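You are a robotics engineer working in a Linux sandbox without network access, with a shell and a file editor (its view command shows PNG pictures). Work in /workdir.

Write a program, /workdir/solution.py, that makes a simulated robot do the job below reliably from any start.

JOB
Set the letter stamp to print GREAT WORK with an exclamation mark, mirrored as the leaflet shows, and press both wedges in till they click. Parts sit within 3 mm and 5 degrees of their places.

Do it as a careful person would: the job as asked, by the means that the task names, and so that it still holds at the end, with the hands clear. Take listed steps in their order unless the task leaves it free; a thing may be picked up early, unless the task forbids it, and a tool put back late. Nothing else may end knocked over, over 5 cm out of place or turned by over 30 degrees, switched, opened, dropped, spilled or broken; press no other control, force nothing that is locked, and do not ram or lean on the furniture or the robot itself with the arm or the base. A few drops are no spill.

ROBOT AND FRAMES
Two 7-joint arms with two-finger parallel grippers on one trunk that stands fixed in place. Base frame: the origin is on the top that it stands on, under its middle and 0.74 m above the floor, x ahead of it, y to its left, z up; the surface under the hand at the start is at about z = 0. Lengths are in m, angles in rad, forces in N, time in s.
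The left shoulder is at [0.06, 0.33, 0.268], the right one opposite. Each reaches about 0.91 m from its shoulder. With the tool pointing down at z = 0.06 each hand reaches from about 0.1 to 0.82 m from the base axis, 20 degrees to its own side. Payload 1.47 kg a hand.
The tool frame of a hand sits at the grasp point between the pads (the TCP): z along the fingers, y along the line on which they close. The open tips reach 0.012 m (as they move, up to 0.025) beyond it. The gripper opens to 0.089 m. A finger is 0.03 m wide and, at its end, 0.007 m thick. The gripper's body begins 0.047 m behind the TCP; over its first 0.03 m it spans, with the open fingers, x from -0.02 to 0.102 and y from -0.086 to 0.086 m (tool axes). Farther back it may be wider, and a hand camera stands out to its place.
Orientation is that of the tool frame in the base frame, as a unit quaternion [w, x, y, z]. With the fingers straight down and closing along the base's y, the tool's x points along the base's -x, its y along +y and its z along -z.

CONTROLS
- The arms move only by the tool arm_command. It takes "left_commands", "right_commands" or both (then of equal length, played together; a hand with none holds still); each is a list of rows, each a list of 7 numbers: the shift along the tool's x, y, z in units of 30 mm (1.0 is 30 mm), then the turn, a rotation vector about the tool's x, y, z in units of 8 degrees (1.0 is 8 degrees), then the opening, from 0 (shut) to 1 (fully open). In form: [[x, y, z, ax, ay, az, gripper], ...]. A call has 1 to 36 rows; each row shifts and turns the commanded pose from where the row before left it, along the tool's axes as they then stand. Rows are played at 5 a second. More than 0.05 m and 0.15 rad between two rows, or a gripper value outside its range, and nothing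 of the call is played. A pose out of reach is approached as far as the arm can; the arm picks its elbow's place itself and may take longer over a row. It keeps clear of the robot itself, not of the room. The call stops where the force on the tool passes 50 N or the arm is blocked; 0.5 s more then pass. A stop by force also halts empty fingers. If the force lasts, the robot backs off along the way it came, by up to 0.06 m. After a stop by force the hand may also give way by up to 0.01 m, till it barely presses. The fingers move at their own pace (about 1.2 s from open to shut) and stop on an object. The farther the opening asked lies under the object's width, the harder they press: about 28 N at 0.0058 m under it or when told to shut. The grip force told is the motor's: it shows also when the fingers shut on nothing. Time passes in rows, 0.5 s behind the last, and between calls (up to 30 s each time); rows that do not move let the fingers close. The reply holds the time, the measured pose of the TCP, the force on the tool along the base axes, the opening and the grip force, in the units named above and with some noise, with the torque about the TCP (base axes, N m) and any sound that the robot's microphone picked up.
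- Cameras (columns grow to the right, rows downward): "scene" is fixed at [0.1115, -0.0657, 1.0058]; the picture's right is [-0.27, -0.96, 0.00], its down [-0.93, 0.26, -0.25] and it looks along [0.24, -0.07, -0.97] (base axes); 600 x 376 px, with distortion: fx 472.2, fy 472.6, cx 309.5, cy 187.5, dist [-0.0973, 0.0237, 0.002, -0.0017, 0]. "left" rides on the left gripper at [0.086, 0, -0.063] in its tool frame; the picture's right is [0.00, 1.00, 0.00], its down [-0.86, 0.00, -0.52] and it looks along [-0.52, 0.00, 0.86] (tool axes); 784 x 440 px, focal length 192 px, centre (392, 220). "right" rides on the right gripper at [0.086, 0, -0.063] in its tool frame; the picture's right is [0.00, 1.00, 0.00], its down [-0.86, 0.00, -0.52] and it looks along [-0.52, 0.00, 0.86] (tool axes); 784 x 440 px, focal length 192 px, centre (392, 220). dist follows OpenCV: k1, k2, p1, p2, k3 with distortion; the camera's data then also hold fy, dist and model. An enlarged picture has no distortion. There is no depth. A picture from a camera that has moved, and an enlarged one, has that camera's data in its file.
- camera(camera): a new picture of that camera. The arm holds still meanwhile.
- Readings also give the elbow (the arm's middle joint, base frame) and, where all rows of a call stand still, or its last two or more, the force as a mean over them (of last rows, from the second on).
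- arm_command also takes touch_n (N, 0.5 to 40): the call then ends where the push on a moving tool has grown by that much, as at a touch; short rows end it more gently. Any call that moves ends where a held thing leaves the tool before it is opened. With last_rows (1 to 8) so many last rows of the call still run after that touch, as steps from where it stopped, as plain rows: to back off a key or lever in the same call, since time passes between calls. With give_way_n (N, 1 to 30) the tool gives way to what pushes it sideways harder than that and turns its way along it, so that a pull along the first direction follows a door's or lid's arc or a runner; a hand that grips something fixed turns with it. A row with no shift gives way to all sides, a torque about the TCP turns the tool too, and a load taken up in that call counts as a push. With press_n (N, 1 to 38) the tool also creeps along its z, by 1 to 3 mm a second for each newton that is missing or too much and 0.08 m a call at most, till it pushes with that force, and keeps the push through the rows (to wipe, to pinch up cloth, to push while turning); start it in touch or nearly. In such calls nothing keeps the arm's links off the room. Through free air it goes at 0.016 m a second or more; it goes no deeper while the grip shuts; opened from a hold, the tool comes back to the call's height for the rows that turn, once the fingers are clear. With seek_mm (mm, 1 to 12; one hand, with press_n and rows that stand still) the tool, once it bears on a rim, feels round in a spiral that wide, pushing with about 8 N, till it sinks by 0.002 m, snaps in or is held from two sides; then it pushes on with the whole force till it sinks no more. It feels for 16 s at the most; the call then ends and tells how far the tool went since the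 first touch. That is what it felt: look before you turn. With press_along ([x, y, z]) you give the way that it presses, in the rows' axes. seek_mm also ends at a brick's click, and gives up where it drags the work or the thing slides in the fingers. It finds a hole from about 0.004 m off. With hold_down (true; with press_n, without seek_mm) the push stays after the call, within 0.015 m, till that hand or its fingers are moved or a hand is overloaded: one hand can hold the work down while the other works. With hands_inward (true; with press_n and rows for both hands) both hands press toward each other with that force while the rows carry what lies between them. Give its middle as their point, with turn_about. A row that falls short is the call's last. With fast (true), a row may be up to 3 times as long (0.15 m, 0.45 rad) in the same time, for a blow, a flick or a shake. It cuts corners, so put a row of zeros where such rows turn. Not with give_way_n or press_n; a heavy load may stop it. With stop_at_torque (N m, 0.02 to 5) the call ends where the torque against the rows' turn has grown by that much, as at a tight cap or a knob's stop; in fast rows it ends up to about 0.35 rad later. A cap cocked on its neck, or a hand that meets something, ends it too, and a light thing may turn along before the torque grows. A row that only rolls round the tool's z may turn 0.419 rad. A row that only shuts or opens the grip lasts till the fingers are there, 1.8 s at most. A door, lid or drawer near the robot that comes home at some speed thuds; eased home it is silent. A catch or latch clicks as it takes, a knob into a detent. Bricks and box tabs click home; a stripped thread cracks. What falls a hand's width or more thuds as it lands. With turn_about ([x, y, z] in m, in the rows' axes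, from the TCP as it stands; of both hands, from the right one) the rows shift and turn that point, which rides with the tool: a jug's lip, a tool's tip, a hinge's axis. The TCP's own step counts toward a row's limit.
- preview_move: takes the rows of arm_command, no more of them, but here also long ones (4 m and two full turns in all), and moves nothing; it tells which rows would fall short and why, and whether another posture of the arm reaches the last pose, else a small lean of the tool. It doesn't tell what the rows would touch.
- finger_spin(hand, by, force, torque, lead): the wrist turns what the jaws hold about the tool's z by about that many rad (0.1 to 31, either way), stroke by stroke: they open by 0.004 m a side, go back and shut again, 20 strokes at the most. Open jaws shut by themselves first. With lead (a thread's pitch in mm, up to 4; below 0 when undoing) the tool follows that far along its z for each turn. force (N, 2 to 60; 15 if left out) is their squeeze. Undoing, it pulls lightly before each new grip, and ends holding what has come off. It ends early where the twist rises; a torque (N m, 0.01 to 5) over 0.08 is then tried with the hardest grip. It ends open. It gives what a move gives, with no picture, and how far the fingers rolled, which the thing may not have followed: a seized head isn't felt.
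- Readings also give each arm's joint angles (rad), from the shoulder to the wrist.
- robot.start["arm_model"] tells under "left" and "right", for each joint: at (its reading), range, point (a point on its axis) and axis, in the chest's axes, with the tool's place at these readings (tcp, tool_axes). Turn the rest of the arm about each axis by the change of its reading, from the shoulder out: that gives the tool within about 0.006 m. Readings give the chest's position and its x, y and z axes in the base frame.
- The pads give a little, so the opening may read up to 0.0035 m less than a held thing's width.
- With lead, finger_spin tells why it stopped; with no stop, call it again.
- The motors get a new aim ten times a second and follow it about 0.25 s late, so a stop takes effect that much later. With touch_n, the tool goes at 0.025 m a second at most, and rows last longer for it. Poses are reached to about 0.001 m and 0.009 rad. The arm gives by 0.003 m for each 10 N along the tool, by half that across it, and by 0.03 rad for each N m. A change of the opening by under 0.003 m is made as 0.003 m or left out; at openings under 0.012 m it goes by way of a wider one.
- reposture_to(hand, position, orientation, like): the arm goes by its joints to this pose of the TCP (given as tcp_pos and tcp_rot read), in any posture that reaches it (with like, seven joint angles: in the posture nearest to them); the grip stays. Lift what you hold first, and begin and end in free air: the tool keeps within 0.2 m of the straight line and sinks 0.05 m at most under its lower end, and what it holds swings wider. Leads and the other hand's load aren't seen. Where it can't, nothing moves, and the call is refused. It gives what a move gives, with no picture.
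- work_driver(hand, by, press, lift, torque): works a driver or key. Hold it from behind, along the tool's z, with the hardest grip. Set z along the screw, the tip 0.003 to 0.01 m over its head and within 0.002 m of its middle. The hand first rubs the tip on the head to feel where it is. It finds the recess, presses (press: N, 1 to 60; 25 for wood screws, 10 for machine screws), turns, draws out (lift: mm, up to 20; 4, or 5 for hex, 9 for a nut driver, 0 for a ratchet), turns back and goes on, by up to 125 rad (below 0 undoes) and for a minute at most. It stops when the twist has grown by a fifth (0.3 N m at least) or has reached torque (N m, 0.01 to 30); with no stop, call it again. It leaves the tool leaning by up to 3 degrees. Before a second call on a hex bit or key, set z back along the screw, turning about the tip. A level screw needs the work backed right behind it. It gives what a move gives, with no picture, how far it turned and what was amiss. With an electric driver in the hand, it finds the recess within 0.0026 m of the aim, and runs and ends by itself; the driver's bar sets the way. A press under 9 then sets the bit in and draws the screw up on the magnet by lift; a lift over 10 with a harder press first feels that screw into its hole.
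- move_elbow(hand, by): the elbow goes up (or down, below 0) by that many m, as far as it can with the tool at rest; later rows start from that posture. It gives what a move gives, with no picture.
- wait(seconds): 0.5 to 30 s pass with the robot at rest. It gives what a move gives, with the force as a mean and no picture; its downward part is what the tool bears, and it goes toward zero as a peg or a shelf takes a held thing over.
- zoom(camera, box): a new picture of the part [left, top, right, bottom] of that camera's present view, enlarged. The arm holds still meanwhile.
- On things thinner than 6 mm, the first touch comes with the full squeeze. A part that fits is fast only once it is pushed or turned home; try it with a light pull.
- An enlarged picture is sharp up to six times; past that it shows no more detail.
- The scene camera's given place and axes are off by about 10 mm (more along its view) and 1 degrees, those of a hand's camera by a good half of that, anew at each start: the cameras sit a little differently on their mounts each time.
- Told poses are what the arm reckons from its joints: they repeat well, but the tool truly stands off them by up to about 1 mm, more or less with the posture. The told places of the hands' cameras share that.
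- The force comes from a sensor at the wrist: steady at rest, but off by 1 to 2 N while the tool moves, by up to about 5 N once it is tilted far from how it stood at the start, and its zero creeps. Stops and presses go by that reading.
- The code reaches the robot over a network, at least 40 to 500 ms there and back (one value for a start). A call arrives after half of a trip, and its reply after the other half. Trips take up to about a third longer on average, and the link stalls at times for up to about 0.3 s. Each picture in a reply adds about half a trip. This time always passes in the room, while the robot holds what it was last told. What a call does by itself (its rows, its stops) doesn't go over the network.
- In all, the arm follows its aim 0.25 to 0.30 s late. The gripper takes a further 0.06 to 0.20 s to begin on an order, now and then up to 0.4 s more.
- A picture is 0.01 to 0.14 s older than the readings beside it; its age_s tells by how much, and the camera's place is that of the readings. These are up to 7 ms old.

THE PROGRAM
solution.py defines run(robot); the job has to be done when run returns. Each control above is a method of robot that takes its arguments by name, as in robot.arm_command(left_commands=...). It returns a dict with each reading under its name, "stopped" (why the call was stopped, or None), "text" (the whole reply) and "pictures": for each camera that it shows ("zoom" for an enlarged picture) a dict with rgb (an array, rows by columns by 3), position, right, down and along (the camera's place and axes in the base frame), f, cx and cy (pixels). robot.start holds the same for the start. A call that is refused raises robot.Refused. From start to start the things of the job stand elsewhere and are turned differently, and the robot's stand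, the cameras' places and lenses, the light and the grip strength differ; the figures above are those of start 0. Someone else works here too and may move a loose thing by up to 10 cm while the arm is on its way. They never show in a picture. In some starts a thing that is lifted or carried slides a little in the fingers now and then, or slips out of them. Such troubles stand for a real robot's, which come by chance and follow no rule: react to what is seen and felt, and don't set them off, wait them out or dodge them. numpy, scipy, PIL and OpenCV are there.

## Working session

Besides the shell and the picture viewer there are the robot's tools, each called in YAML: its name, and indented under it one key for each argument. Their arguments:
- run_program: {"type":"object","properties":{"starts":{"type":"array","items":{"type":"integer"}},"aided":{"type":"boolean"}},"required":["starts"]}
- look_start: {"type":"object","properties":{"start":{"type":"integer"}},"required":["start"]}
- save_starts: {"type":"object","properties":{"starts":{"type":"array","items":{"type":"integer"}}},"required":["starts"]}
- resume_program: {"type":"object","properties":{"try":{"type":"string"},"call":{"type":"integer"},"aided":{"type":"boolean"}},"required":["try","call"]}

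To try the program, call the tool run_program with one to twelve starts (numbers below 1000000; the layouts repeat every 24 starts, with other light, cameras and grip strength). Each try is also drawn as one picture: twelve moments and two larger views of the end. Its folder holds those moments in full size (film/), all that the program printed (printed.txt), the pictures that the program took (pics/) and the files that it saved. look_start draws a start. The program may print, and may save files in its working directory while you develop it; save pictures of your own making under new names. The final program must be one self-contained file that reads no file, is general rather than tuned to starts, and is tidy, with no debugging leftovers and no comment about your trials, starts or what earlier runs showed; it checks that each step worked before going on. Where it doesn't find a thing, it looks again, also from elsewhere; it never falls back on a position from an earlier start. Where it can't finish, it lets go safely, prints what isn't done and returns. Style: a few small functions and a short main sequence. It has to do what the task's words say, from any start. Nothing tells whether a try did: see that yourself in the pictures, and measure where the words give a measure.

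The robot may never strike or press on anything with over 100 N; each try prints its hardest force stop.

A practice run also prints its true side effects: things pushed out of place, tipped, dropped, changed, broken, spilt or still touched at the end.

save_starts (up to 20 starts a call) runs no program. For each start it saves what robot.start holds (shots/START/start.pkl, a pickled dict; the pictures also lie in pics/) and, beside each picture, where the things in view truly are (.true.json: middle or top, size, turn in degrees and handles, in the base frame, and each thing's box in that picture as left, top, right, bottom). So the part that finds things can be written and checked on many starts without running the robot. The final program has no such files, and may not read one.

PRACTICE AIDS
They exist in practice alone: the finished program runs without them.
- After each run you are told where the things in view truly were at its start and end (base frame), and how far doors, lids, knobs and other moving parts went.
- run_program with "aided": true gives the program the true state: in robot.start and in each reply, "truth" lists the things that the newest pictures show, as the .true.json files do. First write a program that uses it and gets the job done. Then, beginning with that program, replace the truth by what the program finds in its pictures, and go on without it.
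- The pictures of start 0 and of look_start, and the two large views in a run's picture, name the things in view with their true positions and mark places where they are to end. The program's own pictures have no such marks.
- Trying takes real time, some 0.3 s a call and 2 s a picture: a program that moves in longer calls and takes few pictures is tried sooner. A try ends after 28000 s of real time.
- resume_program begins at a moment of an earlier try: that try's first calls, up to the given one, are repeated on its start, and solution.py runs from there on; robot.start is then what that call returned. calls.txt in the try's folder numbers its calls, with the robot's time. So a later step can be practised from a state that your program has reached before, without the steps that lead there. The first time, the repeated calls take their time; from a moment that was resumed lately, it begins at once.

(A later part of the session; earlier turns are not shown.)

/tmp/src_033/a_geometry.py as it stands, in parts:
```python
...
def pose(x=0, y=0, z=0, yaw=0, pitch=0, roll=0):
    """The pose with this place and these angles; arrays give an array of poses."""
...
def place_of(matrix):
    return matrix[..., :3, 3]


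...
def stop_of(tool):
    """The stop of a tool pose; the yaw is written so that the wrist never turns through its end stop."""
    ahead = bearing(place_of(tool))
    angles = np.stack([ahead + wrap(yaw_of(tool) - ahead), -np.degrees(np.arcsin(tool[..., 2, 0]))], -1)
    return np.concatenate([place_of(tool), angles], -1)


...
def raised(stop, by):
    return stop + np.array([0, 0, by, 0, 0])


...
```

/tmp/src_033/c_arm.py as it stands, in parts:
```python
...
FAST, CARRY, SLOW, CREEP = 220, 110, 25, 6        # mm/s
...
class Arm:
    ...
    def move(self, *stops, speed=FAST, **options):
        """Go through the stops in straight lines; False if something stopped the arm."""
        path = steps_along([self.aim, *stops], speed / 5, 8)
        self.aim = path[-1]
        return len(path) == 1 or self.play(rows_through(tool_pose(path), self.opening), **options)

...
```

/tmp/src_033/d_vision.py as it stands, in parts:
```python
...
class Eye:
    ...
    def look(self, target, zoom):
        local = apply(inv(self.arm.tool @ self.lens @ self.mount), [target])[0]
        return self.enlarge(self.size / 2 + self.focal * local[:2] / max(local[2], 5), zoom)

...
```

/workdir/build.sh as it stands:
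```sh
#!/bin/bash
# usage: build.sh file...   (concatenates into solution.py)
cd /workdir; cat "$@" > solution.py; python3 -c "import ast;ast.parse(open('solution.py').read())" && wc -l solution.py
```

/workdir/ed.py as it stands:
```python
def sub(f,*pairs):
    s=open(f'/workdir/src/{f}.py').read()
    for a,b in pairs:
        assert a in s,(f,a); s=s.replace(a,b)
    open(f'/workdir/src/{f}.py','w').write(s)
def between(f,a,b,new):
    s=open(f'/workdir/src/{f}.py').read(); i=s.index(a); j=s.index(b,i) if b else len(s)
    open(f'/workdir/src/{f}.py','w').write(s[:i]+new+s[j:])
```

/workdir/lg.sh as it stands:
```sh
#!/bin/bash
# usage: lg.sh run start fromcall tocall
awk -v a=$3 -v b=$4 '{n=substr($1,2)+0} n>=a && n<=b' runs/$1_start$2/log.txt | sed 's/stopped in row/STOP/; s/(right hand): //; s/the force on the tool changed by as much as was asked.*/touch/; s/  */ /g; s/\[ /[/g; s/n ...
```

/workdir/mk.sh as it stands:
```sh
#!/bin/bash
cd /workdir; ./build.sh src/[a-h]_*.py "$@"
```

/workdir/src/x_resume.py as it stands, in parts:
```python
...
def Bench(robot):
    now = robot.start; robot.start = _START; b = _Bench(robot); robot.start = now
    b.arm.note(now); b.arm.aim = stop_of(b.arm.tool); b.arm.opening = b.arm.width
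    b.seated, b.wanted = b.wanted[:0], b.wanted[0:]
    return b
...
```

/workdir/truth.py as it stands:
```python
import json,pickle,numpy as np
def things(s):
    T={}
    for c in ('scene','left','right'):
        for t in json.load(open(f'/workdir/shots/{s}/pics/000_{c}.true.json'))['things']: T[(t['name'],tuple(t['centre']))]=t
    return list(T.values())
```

```bash
cd /workdir && python3 - <<'E'
from ed import sub
sub('h_handle',('''        arm.move(arm.aim + np.r_[pulls[room.argmax()], 0, 0], speed=SLOW, press_n=6)
        arm.aim = stop_of(arm.tool)
''','''        pressed = raised(arm.aim, -1.5)
        arm.move(pressed, pressed + np.r_[pulls[room.argmax()], 0, 0], speed=2 * CREEP, touch_n=15)
'''))
E
./lg.sh 038 40 640 650 230; ./lg.sh 038 55 266 275 230; sed -n 640,650p runs/038_start40/calls.txt | tr '\n' ';'
```

```text
[640 t999] plan 1 0.0s [320. -150. 280. -100. -0.] [316.26 -90.02]
[641 t1002] arm_ 7 [319.4 -151.1 280.5 -99.82 0. ] w32.0 F [0.1 -0.2 -0.9] M [0.01 0.01 -0.01] 
[642 t1003] repo 0 {'hand': 'right'} [319.4 -149.8 280.4 -99.82 -0.16] w32.0 F [0.3 0. -0.8] M [0. 0.04 -0.01] 
[642 t1003] >> drag wedge
[643 t1003] plan 36 0.2s [251.77 -22.4 38.3 -90. -0. ] [297.26 -107.47]
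[644 t1005] arm_ 2 [319.4 -149.8 280.4 -99.98 0. ] w0.0 F [0.3 -0.1 -0.9] M [0. 0.04 -0.01] 
[645 t1006] arm_ 6 [251.4 -21.8 88.3 -90.16 -0. ] w0.0 F [0.2 -0.1 -1.1] M [0.01 0.03 0. ] 
[646 t1012] arm_ 25 {'touch_n': 5} [252. -22.2 38.5 -90.08 0.08] w0.0 F [0.2 -0.1 -0.4] M [-0.03 0.05 -0.01] STOP 23 touch
[647 t1013] arm_ 7 {'press_n': 6} [243.2 -14.6 38.3 -90.08 0.16] w0.0 F [-0.3 0. 0.3] M [-0.02 0.02 0. ] STOP 5 the force on the tool passed its limit at 50 N (the readings are from after the stop); the commanded pose is now the m
[648 t1014] arm_ 3 [242.8 -14.7 88.9 -90. 0.32] w0.0 F [0. 0.1 -0.8] M [-0.02 -0.01 -0.01] 
[648 t1014] DRAG wedge [251.77 -10.4 6.7 -75.43 90. 0. ] True
[648 t1014] >> install wedge
[649 t1014] plan 24 0.1s [243.06 -26.73 120.06 -90. -0. ] [243.15 -18.64]
[650 t1016] arm_ 4 [242.1 -26.5 120.4 -90.08 0.16] w0.0 F [0.5 0.4 -1.2] M [-0.06 0.08 -0.01] 
[266 t432] plan 1 0.0s [320. -150. 280. -100. -0.] [309.98 -61.76]
[267 t435] arm_ 7 [319.8 -150.5 280. -99.98 0.01] w31.9 F [-0.3 0.1 0. ] M [0. -0.04 -0.01] 
[268 t436] repo 0 {'hand': 'right'} [320. -150. 280. -99.98 0.01] w31.9 F [-0.3 -0.1 0.3] M [0.02 -0.06 -0.01] 
[268 t436] >> drag W
[269 t436] plan 36 0.1s [222.41 -311.18 53.53 120. -20. ] [287.47 -203.73]
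[270 t438] arm_ 2 [320. -150. 279.8 -100.14 0.01] w0.0 F [-0.3 -0.1 0.1] M [0.02 -0.05 -0.01] 
[271 t445] arm_ 30 [222.8 -311. 103.5 120.06 -19.97] w0.0 F [-0.3 0.1 0.2] M [0. -0.05 -0.02] 
[272 t450] arm_ 25 {'touch_n': 5} [221.7 -310. 55.6 119.95 -19.96] w0.0 F [-0.3 0.1 1. ] M [-0.01 -0.07 -0.01] STOP 22 touch
[273 t452] arm_ 7 {'press_n': 6} [245.4 -321.6 56. 119.93 -19.91] w0.0 F [-0.3 0. 0.1] M [0.01 -0.06 -0.02] STOP 7 the force on the tool passed its limit at 50 N (the readings are from after the stop); the commanded pose is now th
[274 t453] arm_ 3 [245.2 -321.7 107. 119.99 -20.08] w0.0 F [0. 0.3 0.2] M [-0.04 -0.02 -0.01] 
[274 t453] DRAG W [224.15 -314.19 12.5 32.12 0. 0. ] True
[274 t453] >> install W
[275 t453] plan 24 0.2s [245.32 -333.7 120.21 -90. -0. ] [345. -321.6]
640 999.4 s preview_move;641 1001.5 s arm_command;642 1002.7 s reposture_to;643 1003.0 s preview_move;644 1004.7 s arm_command;645 1006.5 s arm_command;646 1011.8 s arm_command;647 1013.2 s arm_command;648 1014.5 s arm_command;649 1014.7 s preview_move;650 1016.1 s arm_command;
```

save_starts:
  starts: [40,55]

```text
shots/40: start.pkl, pics/000_scene.true.json, pics/000_right.true.json, pics/000_left.true.json
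shots/55: start.pkl, pics/000_scene.true.json, pics/000_right.true.json, pics/000_left.true.json
```

```bash
cd /workdir && python3 mkres.py 55 6 W 7 && cat > src/x_pull.py <<'E'


def _run(robot):
    b = Bench(robot); arm = b.arm; arm.opening = 0
    pull = place_of(pose(yaw=ANGLE) @ pose(35))
    pressed = raised(arm.aim, -1.5)
    print(arm.move(pressed, pressed + np.r_[pull, 0, 0], speed=2 * CREEP, touch_n=15), arm.reply['stopped'], arm.reply['right_contact_force'], stop_of(arm.tool))
    arm.move(raised(arm.aim, 50), speed=CARRY)
    b.eye.look(np.array([*arm.aim[:2], 10]), 2)
    print([(t['name'], t['centre'], t.get('tilt')) for t in _TRUTH['now'] if 'w block' in t['name'] or 'wedge' in t['name']])
ANGLE = -30
E
./mk.sh src/x_debug.py src/x_resume.py src/x_pull.py
```

```text
1593 solution.py
```

resume_program:
  try: "038_start55"
  call: 272
  aided: true

```text
start 55: the program ran to its end; ended at 455 s after 3 calls; force stops 0; side effects: none; picture: runs/040_start55/film.png
truly, at the start (base frame, m): line bar middle [0.315, 0.131, 0.007], turned 146.0 degrees; letter g block middle [0.132, 0.049, 0.014], turned 53.0 degrees; letter r block middle [0.382, -0.053, 0.014], turned -138.0 degrees; letter e block middle [0.541, -0.304, 0.014], turned 29.0 degrees; letter a block middle [0.129, 0.099, 0.014], turned 5.0 degrees; letter t block middle [0.199, -0.057, 0.014], turned -144.0 degrees; letter w block middle [0.225, -0.314, 0.014], turned 32.0 degrees; letter o block middle [0.37, 0.017, 0.014], turned 110.0 degrees; letter r block middle [0.043, -0.181, 0.014], turned 27.0 degrees; letter k block middle [0.17, -0.224, 0.014], turned 127.0 degrees; exclamation mark block middle [0.413, -0.109, 0.014], turned -149.0 degrees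; locking wedge middle [0.131, -0.139, 0.007], turned -98.0 degrees; locking wedge middle [0.387, -0.236, 0.007], turned 117.0 degrees; letter stamp leaflet middle [0.56, -0.038, 0.133], turned -90.0 degrees; letter frame middle [0.285, -0.06, 0.012], turned -90.0 degrees; wooden grip middle [0.395, 0.355, 0.048], turned -90.0 degrees
truly, at the end (base frame, m): line bar middle [0.285, -0.06, 0.019], turned -90.0 degrees; letter g block middle [0.305, -0.111, 0.026], turned -90.0 degrees; letter r block middle [0.306, -0.088, 0.026], turned -90.0 degrees; letter e block middle [0.305, -0.068, 0.026], turned -90.0 degrees; letter a block middle [0.305, -0.044, 0.026], turned -90.0 degrees; letter t block middle [0.306, -0.021, 0.026], turned -89.0 degrees; letter w block middle [0.256, -0.332, 0.014], turned 32.0 degrees; letter o block middle [0.37, 0.017, 0.014], turned 110.0 degrees; letter r block middle [0.043, -0.181, 0.014], turned 27.0 degrees; letter k block middle [0.17, -0.224, 0.014], turned 127.0 degrees; exclamation mark block middle [0.413, -0.109, 0.014], turned -149.0 degrees; locking wedge middle [0.131, -0.139, 0.007], turned -98.0 degrees; locking wedge middle [0.387, -0.236, 0.007], turned 117.0 degrees; letter frame middle [0.285, -0.06, 0.012], turned -90.0 degrees; letter stamp leaflet middle [0.56, -0.038, 0.133], turned -90.0 degrees; roller frame middle [0.29, 0.58, 0.068], turned -90.0 degrees
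True None [-1.0, 0.8, 3.1] [ 252.9  -327.6    55.5   119.97  -20.02]
[('letter w block', [0.256, -0.332, 0.014], 0), ('locking wedge', [0.131, -0.139, 0.007], 90), ('locking wedge', [0.387, -0.236, 0.007], 90)]
calls 3 t 455.1 real 17
```

```bash
cd /workdir && python3 mkres.py 40 11 wedge 12 && sed -i 's/^ANGLE = .*/ANGLE = 120/' src/x_pull.py && ./mk.sh src/x_debug.py src/x_resume.py src/x_pull.py
```

```text
1593 solution.py
```

resume_program:
  try: "038_start40"
  call: 646
  aided: true

```text
start 40: the program ran to its end; ended at 1017 s after 3 calls; force stops 0; side effects: none; picture: runs/041_start40/film.png
truly, at the start (base frame, m): line bar middle [0.453, -0.035, 0.007], turned 60.0 degrees; letter g block middle [0.471, -0.242, 0.014], turned -95.0 degrees; letter r block middle [0.369, 0.141, 0.014], turned 63.0 degrees; letter e block middle [0.38, -0.424, 0.014], turned 29.0 degrees; letter a block middle [0.464, -0.186, 0.014], turned -171.0 degrees; letter t block middle [0.218, -0.091, 0.014], turned -6.0 degrees; letter w block middle [0.346, -0.348, 0.014], turned 166.0 degrees; letter o block middle [0.361, -0.291, 0.014], turned 88.0 degrees; letter r block middle [0.573, -0.4, 0.014], turned -12.0 degrees; letter k block middle [0.168, -0.287, 0.014], turned 145.0 degrees; exclamation mark block middle [0.225, -0.236, 0.014], turned -160.0 degrees; locking wedge middle [0.251, -0.01, 0.007], turned 104.0 degrees; locking wedge middle [0.424, -0.261, 0.007], turned 14.0 degrees; letter frame middle [0.335, -0.11, 0.012], turned -90.0 degrees; letter stamp leaflet middle [0.609, -0.11, 0.133], turned -90.0 degrees
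truly, at the end (base frame, m): line bar middle [0.335, -0.11, 0.019], turned -90.0 degrees; letter g block middle [0.355, -0.159, 0.026], turned -90.0 degrees; letter r block middle [0.355, -0.137, 0.026], turned -90.0 degrees; letter e block middle [0.355, -0.117, 0.026], turned -90.0 degrees; letter a block middle [0.356, -0.095, 0.026], turned -91.0 degrees; letter t block middle [0.355, -0.071, 0.026], turned -91.0 degrees; letter w block middle [0.314, -0.158, 0.026], turned -90.0 degrees; letter o block middle [0.314, -0.132, 0.026], turned -90.0 degrees; letter r block middle [0.314, -0.11, 0.026], turned -90.0 degrees; letter k block middle [0.314, -0.088, 0.026], turned -90.0 degrees; exclamation mark block middle [0.314, -0.069, 0.026], turned -90.0 degrees; locking wedge middle [0.233, 0.02, 0.007], turned 104.0 degrees; locking wedge middle [0.424, -0.261, 0.007], turned 14.0 degrees; letter frame middle [0.335, -0.11, 0.012], turned -90.0 degrees; pin cap middle [0.232, 0.308, 0.007], turned -90.0 degrees; red ink roller middle [0.29, 0.305, 0.01], turned -90.0 degrees
True None [0.8, -1.5, 1.4] [234.3    7.7   38.5  -90.16   0.08]
[('letter w block', [0.314, -0.158, 0.026], 0), ('locking wedge', [0.233, 0.02, 0.007], 90), ('locking wedge', [0.424, -0.261, 0.007], 90)]
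calls 3 t 1016.9 real 13
```

```bash
cd /workdir && ./mk.sh && awk 'length>120' solution.py | wc -l; grep -n -i "debug\|_log\|pickle\|open(\|truth\|start [0-9]\|trial\b" solution.py; python3 -m pyflakes solution.py 2>&1 | head; python3 -c "import solution"; sed -n '/^def fetch(/,/^def check_frame/p' solution.py; (timeout 560 python3 mock.py 0 1 2 3 4 5 6 7 2>&1 | tail -10)
```

```text
1483 solution.py
0
729:    supports = np.array([fit(trial, views, spread, *options) for trial in things]) - doubts
python3.13: No module named pyflakes
def fetch(bench, part):
    """Take a part that lies awkwardly to a free spot, and stand it up if that can be done; False if out of reach."""
    if not isinstance(part, Stray) and pick(bench, part, fetching_grips(part)):
        bench.loose.append(put_down(bench))
        return True
    grip = approach(bench, part, rough_grips(part, yaw_of(bench.frame.pose)))
    if grip:
        bench.loose.remove(part)
        take(bench, part, grip.stop, (THINNEST, 42))
        left = put_down(bench)
        if part.kind == 'bar':
            bench.loose.append(left)
        else:
            bench.dropped = part.kind
    return grip is not None


def drag(bench, part):
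    """Draw a part a little way toward more room, with the shut fingertips on its top; False if out of reach."""
    arm, boxes = bench.arm, bench.boxes(but=part)
    yaw, pitch = np.transpose(list(product(range(0, 360, 30), (0, -20, -40))))
    choice = plan(arm, grip_stop(part, yaw, pitch, 12, part.top), -pitch / 4, HOVER, hand_balls(0), boxes)
    if choice is None or not (arm.grip(0) and arm.move(*choice[1][:-1])):
        return False
    pulls, edges = place_of(pose(yaw=np.arange(0, 360, 30)) @ pose(35)), load_balls(part)[:, :3]
    room = sum(clearance(edges + share * pulls[:, None], 0, boxes) for share in (0.3, 1))
    if not arm.move(raised(choice[1][-1], -10), speed=2 * CREEP, touch_n=5):
        pressed = raised(arm.aim, -1.5)
        arm.move(pressed, pressed + np.r_[pulls[room.argmax()], 0, 0], speed=2 * CREEP, touch_n=15)
    arm.move(raised(arm.aim, HOVER), speed=CARRY)
    bench.dropped = part.kind
    return True


def make_room(bench, part):
    """Take away the nearest neighbour of a part that the fingers can't get at, else draw the part out."""
    gaps = {other: gap_between(part, other) for other in bench.loose if other is not part}
    if not any(fetch(bench, other) for other in sorted(gaps, key=gaps.get) if gaps[other] < 45):
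        bench.loose.remove(part)
        bench.bad_grips.clear()
        if not drag(bench, part):
            raise Trouble(f'the {part.kind} is out of reach')


def check_frame(bench):
0 missing [] bar-0 G-0 R+0 E+0 A-0 T-0 W+12 >[ 423. -224.]+12 W+0 O-0 R+12 >[ 424. -225.]+12 R+0 K-0 !-0 wedge+22 >[ 408. -249.]-68 wedge+0 wedge+22 >[339.  84.]-68 wedge+0 bad 0 t 482 cpu 8
1 missing [] bar-0 G+0 R+0 E-0 A-0 T-0 W-0 O-0 R-0 K-0 !+0 wedge+22 >[ 390. -152.]-68 wedge-0 wedge+22 >[180.  -2.]-68 wedge-0 bad 9 t 451 cpu 6
2 missing [] bar-0 G-0 R-0 E-0 A-12 >[ 423. -224.]-12 A-0 T-0 W-0 O-0 R+22 >[245.  20.]+22 R+0 K-0 !-0 wedge+22 >[210. -12.]-68 wedge-0 wedge+35 >[240. -42.]-55 wedge-0 bad 0 t 477 cpu 9
3 missing [] bar-0 G-0 R-0 E+12 >[ 393. -114.]+12 E+0 A-0 T+0 W-0 O-0 R-0 K+12 >[ 393. -174.]+12 K+0 !+0 wedge+22 >[309. 104.]-68 wedge-0 wedge-68 >[ 399. -222.]+22 wedge-0 bad 0 t 485 cpu 8
4 missing [] bar-12 >[ 426. -218.]-12 bar+0 G+12 >[ 447. -322.]+12 G+0 R-0 E-0 A+0 T-0 W-0 O-0 R-0 K+0 !-0 wedge+22 >[231.  24.]-68 wedge-0 wedge+22 >[ 420. -312.]-68 wedge-0 bad 0 t 502 cpu 8
5 missing ['E'] bar-0 G-0 R-0 >[450. -98.]+0 R-0 A-0 T+12 >[334. -95.]+12 T+0 W-0 O-0 R-0 K-0 !+0 wedge+22 >[ 450. -224.]-68 wedge-0 wedge-0 >[ 360. -128.]-0 wedge+22 >[ 450. -224.]-68 wedge-0 bad 0 t 471 cpu 8
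6 missing [] bar-0 G+22 >[ 455. -200.]+22 G+0 R-0 E+0 A+0 T-0 W+22 >[300. -49.]+22 W-0 O-0 R-0 K-0 !-0 wedge+22 >[ 450. -202.]-68 wedge-0 wedge-68 >[ 429. -312.]+22 wedge+0 bad 0 t 493 cpu 9
7 missing [] bar-0 G-0 R+0 E+12 >[ 423. -302.]+12 E-0 A-0 T+0 W+12 >[184.   5.]+12 W+0 O-0 R+12 >[177.   6.]+12 R+0 K+12 >[184.   5.]+12 K+0 !-0 wedge+22 >[390. -82.]-68 wedge-0 wedge+22 >[ 390. -124.]-68 wedge-0 bad 0 t 544 cpu 10
```

run_program:
  starts: [120,121,122,123,124,125,126,127,128,129,130,131]

```text
start 120: the program ran to its end; ended at 586 s after 411 calls; force stops 0; side effects: none; picture: runs/042_start120/film.png
truly, at the start (base frame, m): line bar middle [0.452, 0.019, 0.007], turned 84.0 degrees; letter g block middle [0.476, -0.198, 0.014], turned -30.0 degrees; letter r block middle [0.128, -0.094, 0.014], turned -123.0 degrees; letter e block middle [0.278, -0.25, 0.014], turned -177.0 degrees; letter a block middle [0.411, -0.203, 0.014], turned 104.0 degrees; letter t block middle [0.245, 0.053, 0.014], turned -126.0 degrees; letter w block middle [0.192, -0.191, 0.014], turned -43.0 degrees; letter o block middle [0.229, -0.068, 0.014], turned -94.0 degrees; letter r block middle [0.212, -0.31, 0.014], turned 26.0 degrees; letter k block middle [0.402, -0.422, 0.014], turned 172.0 degrees; exclamation mark block middle [0.23, -0.014, 0.014], turned -63.0 degrees; locking wedge middle [0.35, 0.204, 0.007], turned 139.0 degrees; locking wedge middle [0.396, -0.34, 0.007], turned -130.0 degrees; letter stamp leaflet middle [0.614, -0.146, 0.133], turned -88.0 degrees; letter frame middle [0.335, -0.11, 0.012], turned -90.0 degrees; wooden grip middle [0.445, 0.305, 0.048], turned -90.0 degrees
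truly, at the end (base frame, m): line bar middle [0.335, -0.11, 0.019], turned -90.0 degrees; letter g block middle [0.356, -0.161, 0.026], turned -90.0 degrees; letter r block middle [0.356, -0.138, 0.026], turned -90.0 degrees; letter e block middle [0.356, -0.118, 0.026], turned -90.0 degrees; letter a block middle [0.356, -0.097, 0.026], turned -90.0 degrees; letter t block middle [0.356, -0.074, 0.026], turned -90.0 degrees; letter w block middle [0.315, -0.159, 0.026], turned -90.0 degrees; letter o block middle [0.315, -0.133, 0.026], turned 90.0 degrees; letter r block middle [0.315, -0.111, 0.026], turned -90.0 degrees; letter k block middle [0.314, -0.09, 0.026], turned -90.0 degrees; exclamation mark block middle [0.315, -0.069, 0.026], turned -90.0 degrees; locking wedge middle [0.314, -0.055, 0.024], turned 90.0 degrees; locking wedge middle [0.356, -0.055, 0.024], turned 90.0 degrees; letter frame middle [0.335, -0.11, 0.012], turned -90.0 degrees; letter stamp leaflet middle [0.614, -0.146, 0.133], turned -88.0 degrees; roller frame middle [0.34, 0.53, 0.068], turned -90.0 degrees

start 121: the program ran to its end; ended at 787 s after 454 calls; force stops 0; side effects: none; picture: runs/042_start121/film.png
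truly, at the start (base frame, m): line bar middle [0.434, -0.102, 0.007], turned 94.0 degrees; letter g block middle [0.37, -0.199, 0.014], turned 157.0 degrees; letter r block middle [0.193, -0.102, 0.014], turned -59.0 degrees; letter e block middle [0.399, -0.324, 0.014], turned 131.0 degrees; letter a block middle [0.298, -0.006, 0.014], turned -172.0 degrees; letter t block middle [0.185, -0.155, 0.014], turned -159.0 degrees; letter w block middle [0.129, 0.042, 0.014], turned -173.0 degrees; letter o block middle [0.276, 0.051, 0.014], turned 45.0 degrees; letter r block middle [0.463, -0.41, 0.014], turned -162.0 degrees; letter k block middle [0.305, -0.335, 0.014], turned -48.0 degrees; exclamation mark block middle [0.376, -0.017, 0.014], turned -57.0 degrees; locking wedge middle [0.049, 0.064, 0.007], turned -90.0 degrees; locking wedge middle [0.114, -0.163, 0.007], turned -111.0 degrees; letter stamp leaflet middle [0.561, -0.155, 0.133], turned -89.0 degrees; wooden grip middle [0.395, 0.255, 0.048], turned -90.0 degrees; letter frame middle [0.285, -0.16, 0.012], turned -90.0 degrees
truly, at the end (base frame, m): line bar middle [0.285, -0.16, 0.019], turned -90.0 degrees; letter g block middle [0.306, -0.209, 0.026], turned -90.0 degrees; letter r block middle [0.306, -0.186, 0.026], turned -90.0 degrees; letter e block middle [0.305, -0.166, 0.026], turned -90.0 degrees; letter a block middle [0.306, -0.145, 0.026], turned -90.0 degrees; letter t block middle [0.306, -0.122, 0.026], turned -90.0 degrees; letter w block middle [0.264, -0.208, 0.026], turned -90.0 degrees; letter o block middle [0.264, -0.182, 0.026], turned -91.0 degrees; letter r block middle [0.264, -0.16, 0.026], turned -91.0 degrees; letter k block middle [0.264, -0.138, 0.026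], turned -90.0 degrees; exclamation mark block middle [0.264, -0.12, 0.026], turned -90.0 degrees; locking wedge middle [0.264, -0.104, 0.024], turned -90.0 degrees; locking wedge middle [0.306, -0.104, 0.024], turned 90.0 degrees; letter frame middle [0.285, -0.16, 0.012], turned -90.0 degrees; letter stamp leaflet middle [0.561, -0.155, 0.133], turned -89.0 degrees; red picture wheel middle [0.29, 0.655, 0.006], turned -90.0 degrees
Trying again: the fingers did not get hold of the wedge.
Trying again: the wedge slipped out.

start 122: the program ran to its end; ended at 652 s after 450 calls; force stops 0; side effects: none; picture: runs/042_start122/film.png
truly, at the start (base frame, m): line bar middle [0.416, 0.081, 0.007], turned 57.0 degrees; letter g block middle [0.272, -0.377, 0.014], turned -154.0 degrees; letter r block middle [0.241, -0.198, 0.014], turned 31.0 degrees; letter e block middle [0.337, -0.324, 0.014], turned -48.0 degrees; letter a block middle [0.235, -0.309, 0.014], turned 140.0 degrees; letter t block middle [0.285, 0.067, 0.014], turned -72.0 degrees; letter w block middle [0.21, 0.09, 0.014], turned -66.0 degrees; letter o block middle [0.2, 0.15, 0.014], turned -49.0 degrees; letter r block middle [0.12, -0.22, 0.014], turned 141.0 degrees; letter k block middle [0.234, -0.057, 0.014], turned -113.0 degrees; exclamation mark block middle [0.284, -0.259, 0.014], turned -88.0 degrees; locking wedge middle [0.244, -0.147, 0.007], turned -66.0 degrees; locking wedge middle [0.15, -0.123, 0.007], turned 10.0 degrees; letter stamp leaflet middle [0.609, -0.11, 0.133], turned -90.0 degrees; letter frame middle [0.335, -0.11, 0.012], turned -90.0 degrees; wooden grip middle [0.445, 0.305, 0.048], turned -90.0 degrees
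truly, at the end (base frame, m): line bar middle [0.335, -0.11, 0.019], turned -89.0 degrees; letter g block middle [0.355, -0.159, 0.026], turned -89.0 degrees; letter r block middle [0.356, -0.136, 0.026], turned -90.0 degrees; letter e block middle [0.355, -0.116, 0.026], turned -89.0 degrees; letter a block middle [0.355, -0.095, 0.026], turned -89.0 degrees; letter t block middle [0.355, -0.072, 0.026], turned -89.0 degrees; letter w block middle [0.315, -0.158, 0.026], turned -90.0 degrees; letter o block middle [0.314, -0.132, 0.026], turned -90.0 degrees; letter r block middle [0.314, -0.11, 0.026], turned -89.0 degrees; letter k block middle [0.314, -0.088, 0.026], turned -89.0 degrees; exclamation mark block middle [0.313, -0.07, 0.026], turned -89.0 degrees; locking wedge middle [0.355, -0.054, 0.024], turned 91.0 degrees; locking wedge middle [0.314, -0.055, 0.024], turned 91.0 degrees; letter frame middle [0.335, -0.11, 0.012], turned -89.0 degrees; letter stamp leaflet middle [0.609, -0.11, 0.133], turned -90.0 degrees; roller frame middle [0.34, 0.53, 0.068], turned -90.0 degrees
Trying again: the wedge is not where it was.
Trying again: the wedge lies otherwise than expected.

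start 123: the program ran to its end; ended at 693 s after 469 calls; force stops 0; side effects: none; picture: runs/042_start123/film.png
truly, at the start (base frame, m): line bar middle [0.361, 0.147, 0.007], turned 173.0 degrees; letter g block middle [0.41, 0.074, 0.014], turned 63.0 degrees; letter r block middle [0.097, 0.081, 0.014], turned -28.0 degrees; letter e block middle [0.167, -0.2, 0.014], turned -122.0 degrees; letter a block middle [0.387, -0.033, 0.014], turned -67.0 degrees; letter t block middle [0.254, 0.221, 0.014], turned 22.0 degrees; letter w block middle [0.309, -0.259, 0.014], turned 121.0 degrees; letter o block middle [0.366, -0.182, 0.014], turned -56.0 degrees; letter r block middle [0.171, -0.093, 0.014], turned 73.0 degrees; letter k block middle [0.24, -0.28, 0.014], turned -35.0 degrees; exclamation mark block middle [0.199, -0.142, 0.014], turned 36.0 degrees; locking wedge middle [0.168, 0.03, 0.007], turned -150.0 degrees; locking wedge middle [0.273, -0.395, 0.007], turned 39.0 degrees; letter stamp leaflet middle [0.57, -0.052, 0.133], turned -91.0 degrees; letter frame middle [0.285, -0.06, 0.012], turned -90.0 degrees
truly, at the end (base frame, m): line bar middle [0.285, -0.06, 0.019], turned -90.0 degrees; letter g block middle [0.306, -0.11, 0.026], turned -90.0 degrees; letter r block middle [0.264, -0.061, 0.026], turned -90.0 degrees; letter e block middle [0.306, -0.067, 0.026], turned -90.0 degrees; letter a block middle [0.306, -0.045, 0.026], turned -89.0 degrees; letter t block middle [0.305, -0.022, 0.026], turned -90.0 degrees; letter w block middle [0.265, -0.109, 0.026], turned -90.0 degrees; letter o block middle [0.264, -0.083, 0.026], turned -90.0 degrees; letter r block middle [0.306, -0.087, 0.026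], turned -90.0 degrees; letter k block middle [0.264, -0.038, 0.026], turned -90.0 degrees; exclamation mark block middle [0.264, -0.019, 0.026], turned -90.0 degrees; locking wedge middle [0.306, -0.004, 0.024], turned 90.0 degrees; locking wedge middle [0.264, -0.004, 0.024], turned 90.0 degrees; letter frame middle [0.285, -0.06, 0.012], turned -90.0 degrees; letter stamp leaflet middle [0.57, -0.052, 0.133], turned -91.0 degrees; roller frame middle [0.29, 0.58, 0.068], turned -90.0 degrees
Trying again: the O slipped out.
Trying again: the K slipped out.

start 124: the program ran to its end; ended at 601 s after 400 calls; force stops 0; side effects: none; picture: runs/042_start124/film.png
truly, at the start (base frame, m): line bar middle [0.214, -0.291, 0.007], turned 56.0 degrees; letter g block middle [0.547, -0.404, 0.014], turned -107.0 degrees; letter r block middle [0.405, 0.154, 0.014], turned -102.0 degrees; letter e block middle [0.266, -0.383, 0.014], turned 68.0 degrees; letter a block middle [0.358, 0.042, 0.014], turned 140.0 degrees; letter t block middle [0.355, 0.101, 0.014], turned -109.0 degrees; letter w block middle [0.259, -0.078, 0.014], turned 63.0 degrees; letter o block middle [0.233, -0.002, 0.014], turned 77.0 degrees; letter r block middle [0.2, -0.063, 0.014], turned 96.0 degrees; letter k block middle [0.244, -0.437, 0.014], turned -16.0 degrees; exclamation mark block middle [0.233, 0.092, 0.014], turned 91.0 degrees; locking wedge middle [0.275, 0.118, 0.007], turned 16.0 degrees; locking wedge middle [0.378, -0.382, 0.007], turned -40.0 degrees; letter stamp leaflet middle [0.603, -0.154, 0.133], turned -91.0 degrees; letter frame middle [0.335, -0.11, 0.012], turned -90.0 degrees; wooden grip middle [0.445, 0.305, 0.048],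 turned -90.0 degrees
truly, at the end (base frame, m): line bar middle [0.335, -0.109, 0.019], turned -90.0 degrees; letter g block middle [0.356, -0.159, 0.026], turned -90.0 degrees; letter r block middle [0.314, -0.109, 0.026], turned -90.0 degrees; letter e block middle [0.355, -0.116, 0.026], turned -90.0 degrees; letter a block middle [0.355, -0.094, 0.026], turned -90.0 degrees; letter t block middle [0.355, -0.072, 0.026], turned -90.0 degrees; letter w block middle [0.315, -0.158, 0.026], turned -90.0 degrees; letter o block middle [0.314, -0.132, 0.026], turned 90.0 degrees; letter r block middle [0.355, -0.136, 0.026], turned -90.0 degrees; letter k block middle [0.314, -0.088, 0.026], turned -90.0 degrees; exclamation mark block middle [0.314, -0.069, 0.026], turned -90.0 degrees; locking wedge middle [0.355, -0.054, 0.024], turned 90.0 degrees; locking wedge middle [0.314, -0.054, 0.024], turned 90.0 degrees; letter frame middle [0.335, -0.11, 0.012], turned -90.0 degrees; letter stamp leaflet middle [0.607, -0.154, 0.133], turned -90.0 degrees; roller frame middle [0.34, 0.53, 0.068], turned -90.0 degrees

start 125: the program ran to its end; ended at 688 s after 458 calls; force stops 0; side effects: none; picture: runs/042_start125/film.png
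truly, at the start (base frame, m): line bar middle [0.339, -0.008, 0.007], turned -20.0 degrees; letter g block middle [0.451, -0.477, 0.014], turned 1.0 degrees; letter r block middle [0.569, -0.087, 0.014], turned -152.0 degrees; letter e block middle [0.101, -0.499, 0.014], turned -57.0 degrees; letter a block middle [0.138, -0.113, 0.014], turned -173.0 degrees; letter t block middle [0.142, -0.199, 0.014], turned 34.0 degrees; letter w block middle [0.362, -0.562, 0.014], turned 100.0 degrees; letter o block middle [0.468, -0.207, 0.014], turned 138.0 degrees; letter r block middle [0.533, -0.622, 0.014], turned 127.0 degrees; letter k block middle [0.259, -0.424, 0.014], turned 55.0 degrees; exclamation mark block middle [0.374, -0.168, 0.014], turned 28.0 degrees; locking wedge middle [0.233, -0.2, 0.007], turned 40.0 degrees; locking wedge middle [0.457, -0.333, 0.007], turned 99.0 degrees; wooden grip middle [0.445, 0.105, 0.048], turned -90.0 degrees; yellow ink roller middle [0.37, 0.105, 0.01], turned -90.0 degrees; red ink roller middle [0.29, 0.105, 0.01], turned -90.0 degrees
truly, at the end (base frame, m): line bar middle [0.335, -0.31, 0.019], turned -90.0 degrees; letter g block middle [0.355, -0.361, 0.026], turned -90.0 degrees; letter r block middle [0.355, -0.338, 0.026], turned -90.0 degrees; letter e block middle [0.355, -0.317, 0.026], turned -90.0 degrees; letter a block middle [0.356, -0.295, 0.026], turned -90.0 degrees; letter t block middle [0.355, -0.272, 0.026], turned -90.0 degrees; letter w block middle [0.314, -0.359, 0.026], turned -90.0 degrees; letter o block middle [0.314, -0.333, 0.026], turned 90.0 degrees; letter r block middle [0.314, -0.311, 0.026], turned -90.0 degrees; letter k block middle [0.314, -0.288, 0.026], turned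 -90.0 degrees; exclamation mark block middle [0.314, -0.269, 0.026], turned -90.0 degrees; locking wedge middle [0.314, -0.255, 0.024], turned 90.0 degrees; locking wedge middle [0.356, -0.255, 0.024], turned 90.0 degrees; letter frame middle [0.335, -0.31, 0.012], turned -90.0 degrees; wooden grip middle [0.445, 0.105, 0.048], turned -90.0 degrees; red ink roller middle [0.29, 0.105, 0.01], turned -90.0 degrees
Trying again: the E is not where it was.

start 126: the program ran to its end; ended at 665 s after 455 calls; force stops 0; side effects: none; picture: runs/042_start126/film.png
truly, at the start (base frame, m): line bar middle [0.44, 0.074, 0.007], turned -154.0 degrees; letter g block middle [0.183, -0.299, 0.014], turned 32.0 degrees; letter r block middle [0.241, -0.135, 0.014], turned 148.0 degrees; letter e block middle [0.395, -0.358, 0.014], turned 37.0 degrees; letter a block middle [0.472, -0.088, 0.014], turned 53.0 degrees; letter t block middle [0.329, -0.053, 0.014], turned -78.0 degrees; letter w block middle [0.124, -0.215, 0.014], turned -13.0 degrees; letter o block middle [0.372, -0.003, 0.014], turned -68.0 degrees; letter r block middle [0.268, -0.007, 0.014], turned -151.0 degrees; letter k block middle [0.258, -0.455, 0.014], turned -150.0 degrees; exclamation mark block middle [0.184, -0.107, 0.014], turned 35.0 degrees; locking wedge middle [0.429, -0.282, 0.007], turned -72.0 degrees; locking wedge middle [0.259, -0.363, 0.007], turned 38.0 degrees; letter stamp leaflet middle [0.62, -0.205, 0.133], turned -90.0 degrees; wooden grip middle [0.445, 0.205, 0.048], turned -90.0 degrees; letter frame middle [0.335, -0.21, 0.012], turned -90.0 degrees
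truly, at the end (base frame, m): line bar middle [0.335, -0.21, 0.019], turned -90.0 degrees; letter g block middle [0.356, -0.259, 0.026], turned -90.0 degrees; letter r block middle [0.356, -0.236, 0.026], turned -90.0 degrees; letter e block middle [0.356, -0.216, 0.026], turned -90.0 degrees; letter a block middle [0.356, -0.195, 0.026], turned -90.0 degrees; letter t block middle [0.356, -0.172, 0.026], turned -90.0 degrees; letter w block middle [0.315, -0.257, 0.026], turned -90.0 degrees; letter o block middle [0.314, -0.232, 0.026], turned -91.0 degrees; letter r block middle [0.314, -0.21, 0.026], turned -91.0 degrees; letter k block middle [0.314, -0.188, 0.026], turned -91.0 degrees; exclamation mark block middle [0.314, -0.169, 0.026], turned -90.0 degrees; locking wedge middle [0.355, -0.154, 0.024], turned 90.0 degrees; locking wedge middle [0.314, -0.154, 0.024], turned 90.0 degrees; letter frame middle [0.335, -0.21, 0.012], turned -90.0 degrees; letter stamp leaflet middle [0.62, -0.205, 0.133], turned -90.0 degrees; wooden grip middle [0.445, 0.205, 0.048], turned -90.0 degrees
Trying again: the bar slipped out.
Trying again: the bar lies on another side than expected.

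start 127: the program ran to its end; ended at 907 s after 538 calls; force stops 0; side effects: none; picture: runs/042_start127/film.png
truly, at the start (base frame, m): line bar middle [0.315, 0.131, 0.007], turned 146.0 degrees; letter g block middle [0.132, 0.049, 0.014], turned 53.0 degrees; letter r block middle [0.382, -0.053, 0.014], turned -138.0 degrees; letter e block middle [0.541, -0.304, 0.014], turned 29.0 degrees; letter a block middle [0.129, 0.099, 0.014], turned 5.0 degrees; letter t block middle [0.199, -0.057, 0.014], turned -144.0 degrees; letter w block middle [0.225, -0.314, 0.014], turned 32.0 degrees; letter o block middle [0.37, 0.017, 0.014], turned 110.0 degrees; letter r block middle [0.043, -0.181, 0.014], turned 27.0 degrees; letter k block middle [0.17, -0.224, 0.014], turned 127.0 degrees; exclamation mark block middle [0.413, -0.109, 0.014], turned -149.0 degrees; locking wedge middle [0.131, -0.139, 0.007], turned -98.0 degrees; locking wedge middle [0.387, -0.236, 0.007], turned 117.0 degrees; letter stamp leaflet middle [0.56, -0.038, 0.133], turned -90.0 degrees; letter frame middle [0.285, -0.06, 0.012], turned -90.0 degrees
truly, at the end (base frame, m): line bar middle [0.285, -0.06, 0.019], turned -90.0 degrees; letter g block middle [0.306, -0.111, 0.026], turned -90.0 degrees; letter r block middle [0.306, -0.088, 0.026], turned -90.0 degrees; letter e block middle [0.306, -0.068, 0.026], turned -90.0 degrees; letter a block middle [0.306, -0.046, 0.026], turned -90.0 degrees; letter t block middle [0.306, -0.023, 0.026], turned -90.0 degrees; letter w block middle [0.265, -0.109, 0.026], turned -90.0 degrees; letter o block middle [0.264, -0.083, 0.026], turned 90.0 degrees; letter r block middle [0.264, -0.061, 0.026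], turned -90.0 degrees; letter k block middle [0.264, -0.04, 0.026], turned -90.0 degrees; exclamation mark block middle [0.264, -0.021, 0.026], turned -90.0 degrees; locking wedge middle [0.306, -0.004, 0.024], turned 90.0 degrees; locking wedge middle [0.264, -0.004, 0.024], turned 91.0 degrees; letter frame middle [0.285, -0.06, 0.012], turned -90.0 degrees; letter stamp leaflet middle [0.56, -0.038, 0.133], turned -90.0 degrees; roller frame middle [0.29, 0.58, 0.068], turned -90.0 degrees
Trying again: the R slipped out.
Trying again: the R slipped out.
Trying again: the wedge lies otherwise than expected.

start 128: the program ran to its end; ended at 608 s after 417 calls; force stops 0; side effects: none; picture: runs/042_start128/film.png
truly, at the start (base frame, m): line bar middle [0.194, -0.244, 0.007], turned 104.0 degrees; letter g block middle [0.359, -0.293, 0.014], turned 74.0 degrees; letter r block middle [0.189, 0.047, 0.014], turned -77.0 degrees; letter e block middle [0.366, -0.222, 0.014], turned 47.0 degrees; letter a block middle [0.297, -0.367, 0.014], turned -96.0 degrees; letter t block middle [0.259, 0.084, 0.014], turned 85.0 degrees; letter w block middle [0.422, -0.016, 0.014], turned -49.0 degrees; letter o block middle [0.184, -0.079, 0.014], turned -57.0 degrees; letter r block middle [0.13, -0.227, 0.014], turned 22.0 degrees; letter k block middle [0.29, -0.28, 0.014], turned -77.0 degrees; exclamation mark block middle [0.28, 0.225, 0.014], turned 127.0 degrees; locking wedge middle [0.368, -0.115, 0.007], turned 50.0 degrees; locking wedge middle [0.276, -0.207, 0.007], turned -143.0 degrees; letter stamp leaflet middle [0.563, -0.064, 0.133], turned -90.0 degrees; letter frame middle [0.285, -0.06, 0.012], turned -90.0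 degrees
truly, at the end (base frame, m): line bar middle [0.285, -0.06, 0.019], turned -90.0 degrees; letter g block middle [0.306, -0.109, 0.026], turned -90.0 degrees; letter r block middle [0.306, -0.087, 0.026], turned -91.0 degrees; letter e block middle [0.306, -0.066, 0.026], turned -90.0 degrees; letter a block middle [0.306, -0.045, 0.026], turned -90.0 degrees; letter t block middle [0.306, -0.022, 0.026], turned -90.0 degrees; letter w block middle [0.265, -0.109, 0.026], turned -90.0 degrees; letter o block middle [0.264, -0.083, 0.026], turned -90.0 degrees; letter r block middle [0.264, -0.061, 0.026], turned -90.0 degrees; letter k block middle [0.264, -0.039, 0.026], turned -90.0 degrees; exclamation mark block middle [0.264, -0.021, 0.026], turned -90.0 degrees; locking wedge middle [0.306, -0.005, 0.024], turned 90.0 degrees; locking wedge middle [0.265, -0.005, 0.024], turned 90.0 degrees; letter frame middle [0.285, -0.06, 0.012], turned -90.0 degrees; letter stamp leaflet middle [0.563, -0.064, 0.133], turned -90.0 degrees; roller frame middle [0.29, 0.58, 0.068], turned -90.0 degrees

start 129: the program ran to its end; ended at 648 s after 419 calls; force stops 0; side effects: none; picture: runs/042_start129/film.png
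truly, at the start (base frame, m): line bar middle [0.133, -0.098, 0.007], turned 20.0 degrees; letter g block middle [0.268, -0.278, 0.014], turned 88.0 degrees; letter r block middle [0.424, 0.019, 0.014], turned -69.0 degrees; letter e block middle [0.34, -0.29, 0.014], turned 19.0 degrees; letter a block middle [0.452, -0.288, 0.014], turned -96.0 degrees; letter t block middle [0.367, 0.08, 0.014], turned -68.0 degrees; letter w block middle [0.386, -0.383, 0.014], turned 10.0 degrees; letter o block middle [0.103, 0.104, 0.014], turned -56.0 degrees; letter r block middle [0.253, -0.185, 0.014], turned -30.0 degrees; letter k block middle [0.169, -0.236, 0.014], turned 143.0 degrees; exclamation mark block middle [0.459, 0.179, 0.014], turned 2.0 degrees; locking wedge middle [0.232, -0.009, 0.007], turned 154.0 degrees; locking wedge middle [0.471, -0.352, 0.007], turned 155.0 degrees; letter stamp leaflet middle [0.617, -0.079, 0.133], turned -88.0 degrees; letter frame middle [0.335, -0.11, 0.012], turned -90.0 degrees; wooden grip middle [0.445, 0.305, 0.048], turned -90.0 degrees
truly, at the end (base frame, m): line bar middle [0.335, -0.11, 0.019], turned -90.0 degrees; letter g block middle [0.356, -0.16, 0.026], turned -90.0 degrees; letter r block middle [0.314, -0.109, 0.026], turned -90.0 degrees; letter e block middle [0.355, -0.117, 0.026], turned -90.0 degrees; letter a block middle [0.356, -0.095, 0.026], turned -90.0 degrees; letter t block middle [0.356, -0.072, 0.026], turned -90.0 degrees; letter w block middle [0.314, -0.158, 0.026], turned -91.0 degrees; letter o block middle [0.314, -0.132, 0.026], turned 90.0 degrees; letter r block middle [0.356, -0.137, 0.026], turned -90.0 degrees; letter k block middle [0.314, -0.087, 0.026], turned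 -90.0 degrees; exclamation mark block middle [0.314, -0.069, 0.026], turned -90.0 degrees; locking wedge middle [0.355, -0.054, 0.024], turned 90.0 degrees; locking wedge middle [0.314, -0.054, 0.024], turned 90.0 degrees; letter frame middle [0.335, -0.11, 0.012], turned -90.0 degrees; letter stamp leaflet middle [0.617, -0.079, 0.133], turned -88.0 degrees; roller frame middle [0.34, 0.53, 0.068], turned -90.0 degrees
Trying again: the fingers did not get hold of the bar.

start 130: the program ran to its end; ended at 670 s after 442 calls; force stops 0; side effects: none; picture: runs/042_start130/film.png
truly, at the start (base frame, m): line bar middle [0.414, 0.182, 0.007], turned 95.0 degrees; letter g block middle [0.503, -0.367, 0.014], turned -160.0 degrees; letter r block middle [0.116, -0.049, 0.014], turned 34.0 degrees; letter e block middle [0.345, -0.201, 0.014], turned 63.0 degrees; letter a block middle [0.18, -0.16, 0.014], turned 20.0 degrees; letter t block middle [0.361, 0.21, 0.014], turned 4.0 degrees; letter w block middle [0.143, -0.207, 0.014], turned 166.0 degrees; letter o block middle [0.173, 0.145, 0.014], turned 56.0 degrees; letter r block middle [0.24, -0.207, 0.014], turned -174.0 degrees; letter k block middle [0.297, -0.353, 0.014], turned -178.0 degrees; exclamation mark block middle [0.184, -0.102, 0.014], turned -174.0 degrees; locking wedge middle [0.257, 0.088, 0.007], turned -95.0 degrees; locking wedge middle [0.432, 0.035, 0.007], turned -167.0 degrees; letter stamp leaflet middle [0.567, -0.078, 0.133], turned -89.0 degrees; letter frame middle [0.285, -0.06, 0.012], turned -90.0 degrees; wooden grip middle [0.395, 0.355, 0.048], turned -90.0 degrees
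truly, at the end (base frame, m): line bar middle [0.285, -0.06, 0.019], turned 90.0 degrees; letter g block middle [0.306, -0.11, 0.026], turned -90.0 degrees; letter r block middle [0.264, -0.061, 0.026], turned -90.0 degrees; letter e block middle [0.306, -0.067, 0.026], turned -91.0 degrees; letter a block middle [0.306, -0.045, 0.026], turned -90.0 degrees; letter t block middle [0.305, -0.022, 0.026], turned -90.0 degrees; letter w block middle [0.264, -0.109, 0.026], turned -90.0 degrees; letter o block middle [0.264, -0.083, 0.026], turned 90.0 degrees; letter r block middle [0.305, -0.087, 0.026], turned -90.0 degrees; letter k block middle [0.264, -0.04, 0.026], turned -90.0 degrees; exclamation mark block middle [0.264, -0.02, 0.026], turned -90.0 degrees; locking wedge middle [0.306, -0.004, 0.024], turned -90.0 degrees; locking wedge middle [0.264, -0.004, 0.024], turned 90.0 degrees; letter frame middle [0.285, -0.06, 0.012], turned -90.0 degrees; letter stamp leaflet middle [0.567, -0.078, 0.133], turned -89.0 degrees; roller frame middle [0.29, 0.58, 0.068], turned -90.0 degrees
Trying again: the wedge slipped out.

start 131: the program ran to its end; ended at 704 s after 461 calls; force stops 0; side effects: none; picture: runs/042_start131/film.png
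truly, at the start (base frame, m): line bar middle [0.451, -0.213, 0.007], turned -93.0 degrees; letter g block middle [0.202, -0.448, 0.014], turned -138.0 degrees; letter r block middle [0.427, -0.438, 0.014], turned 154.0 degrees; letter e block middle [0.17, -0.193, 0.014], turned -97.0 degrees; letter a block middle [0.312, -0.079, 0.014], turned 99.0 degrees; letter t block middle [0.249, -0.144, 0.014], turned -86.0 degrees; letter w block middle [0.334, -0.558, 0.014], turned 165.0 degrees; letter o block middle [0.36, -0.071, 0.014], turned 76.0 degrees; letter r block middle [0.261, -0.442, 0.014], turned 82.0 degrees; letter k block middle [0.244, -0.197, 0.014], turned 34.0 degrees; exclamation mark block middle [0.295, -0.486, 0.014], turned -101.0 degrees; locking wedge middle [0.423, -0.039, 0.007], turned -99.0 degrees; locking wedge middle [0.318, -0.441, 0.007], turned 123.0 degrees; letter stamp leaflet middle [0.599, -0.162, 0.133], turned -91.0 degrees; wooden grip middle [0.445, 0.155, 0.048], turned -90.0 degrees; letter frame middle [0.335, -0.26, 0.012], turned -90.0 degrees
truly, at the end (base frame, m): line bar middle [0.335, -0.259, 0.019], turned -90.0 degrees; letter g block middle [0.356, -0.31, 0.026], turned -90.0 degrees; letter r block middle [0.314, -0.259, 0.026], turned -90.0 degrees; letter e block middle [0.356, -0.266, 0.026], turned -89.0 degrees; letter a block middle [0.356, -0.245, 0.026], turned -89.0 degrees; letter t block middle [0.355, -0.222, 0.026], turned -89.0 degrees; letter w block middle [0.314, -0.307, 0.026], turned -90.0 degrees; letter o block middle [0.314, -0.281, 0.026], turned -90.0 degrees; letter r block middle [0.356, -0.288, 0.026], turned -90.0 degrees; letter k block middle [0.314, -0.238, 0.026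], turned -90.0 degrees; exclamation mark block middle [0.314, -0.219, 0.026], turned -90.0 degrees; locking wedge middle [0.314, -0.205, 0.024], turned 90.0 degrees; locking wedge middle [0.355, -0.204, 0.024], turned 90.0 degrees; letter frame middle [0.335, -0.26, 0.012], turned -90.0 degrees; letter stamp leaflet middle [0.599, -0.162, 0.133], turned -91.0 degrees; wooden grip middle [0.445, 0.155, 0.048], turned -90.0 degrees
Trying again: the bar lies otherwise than expected.
Trying again: the fingers did not get hold of the bar.
Trying again: the bar slipped out.
```

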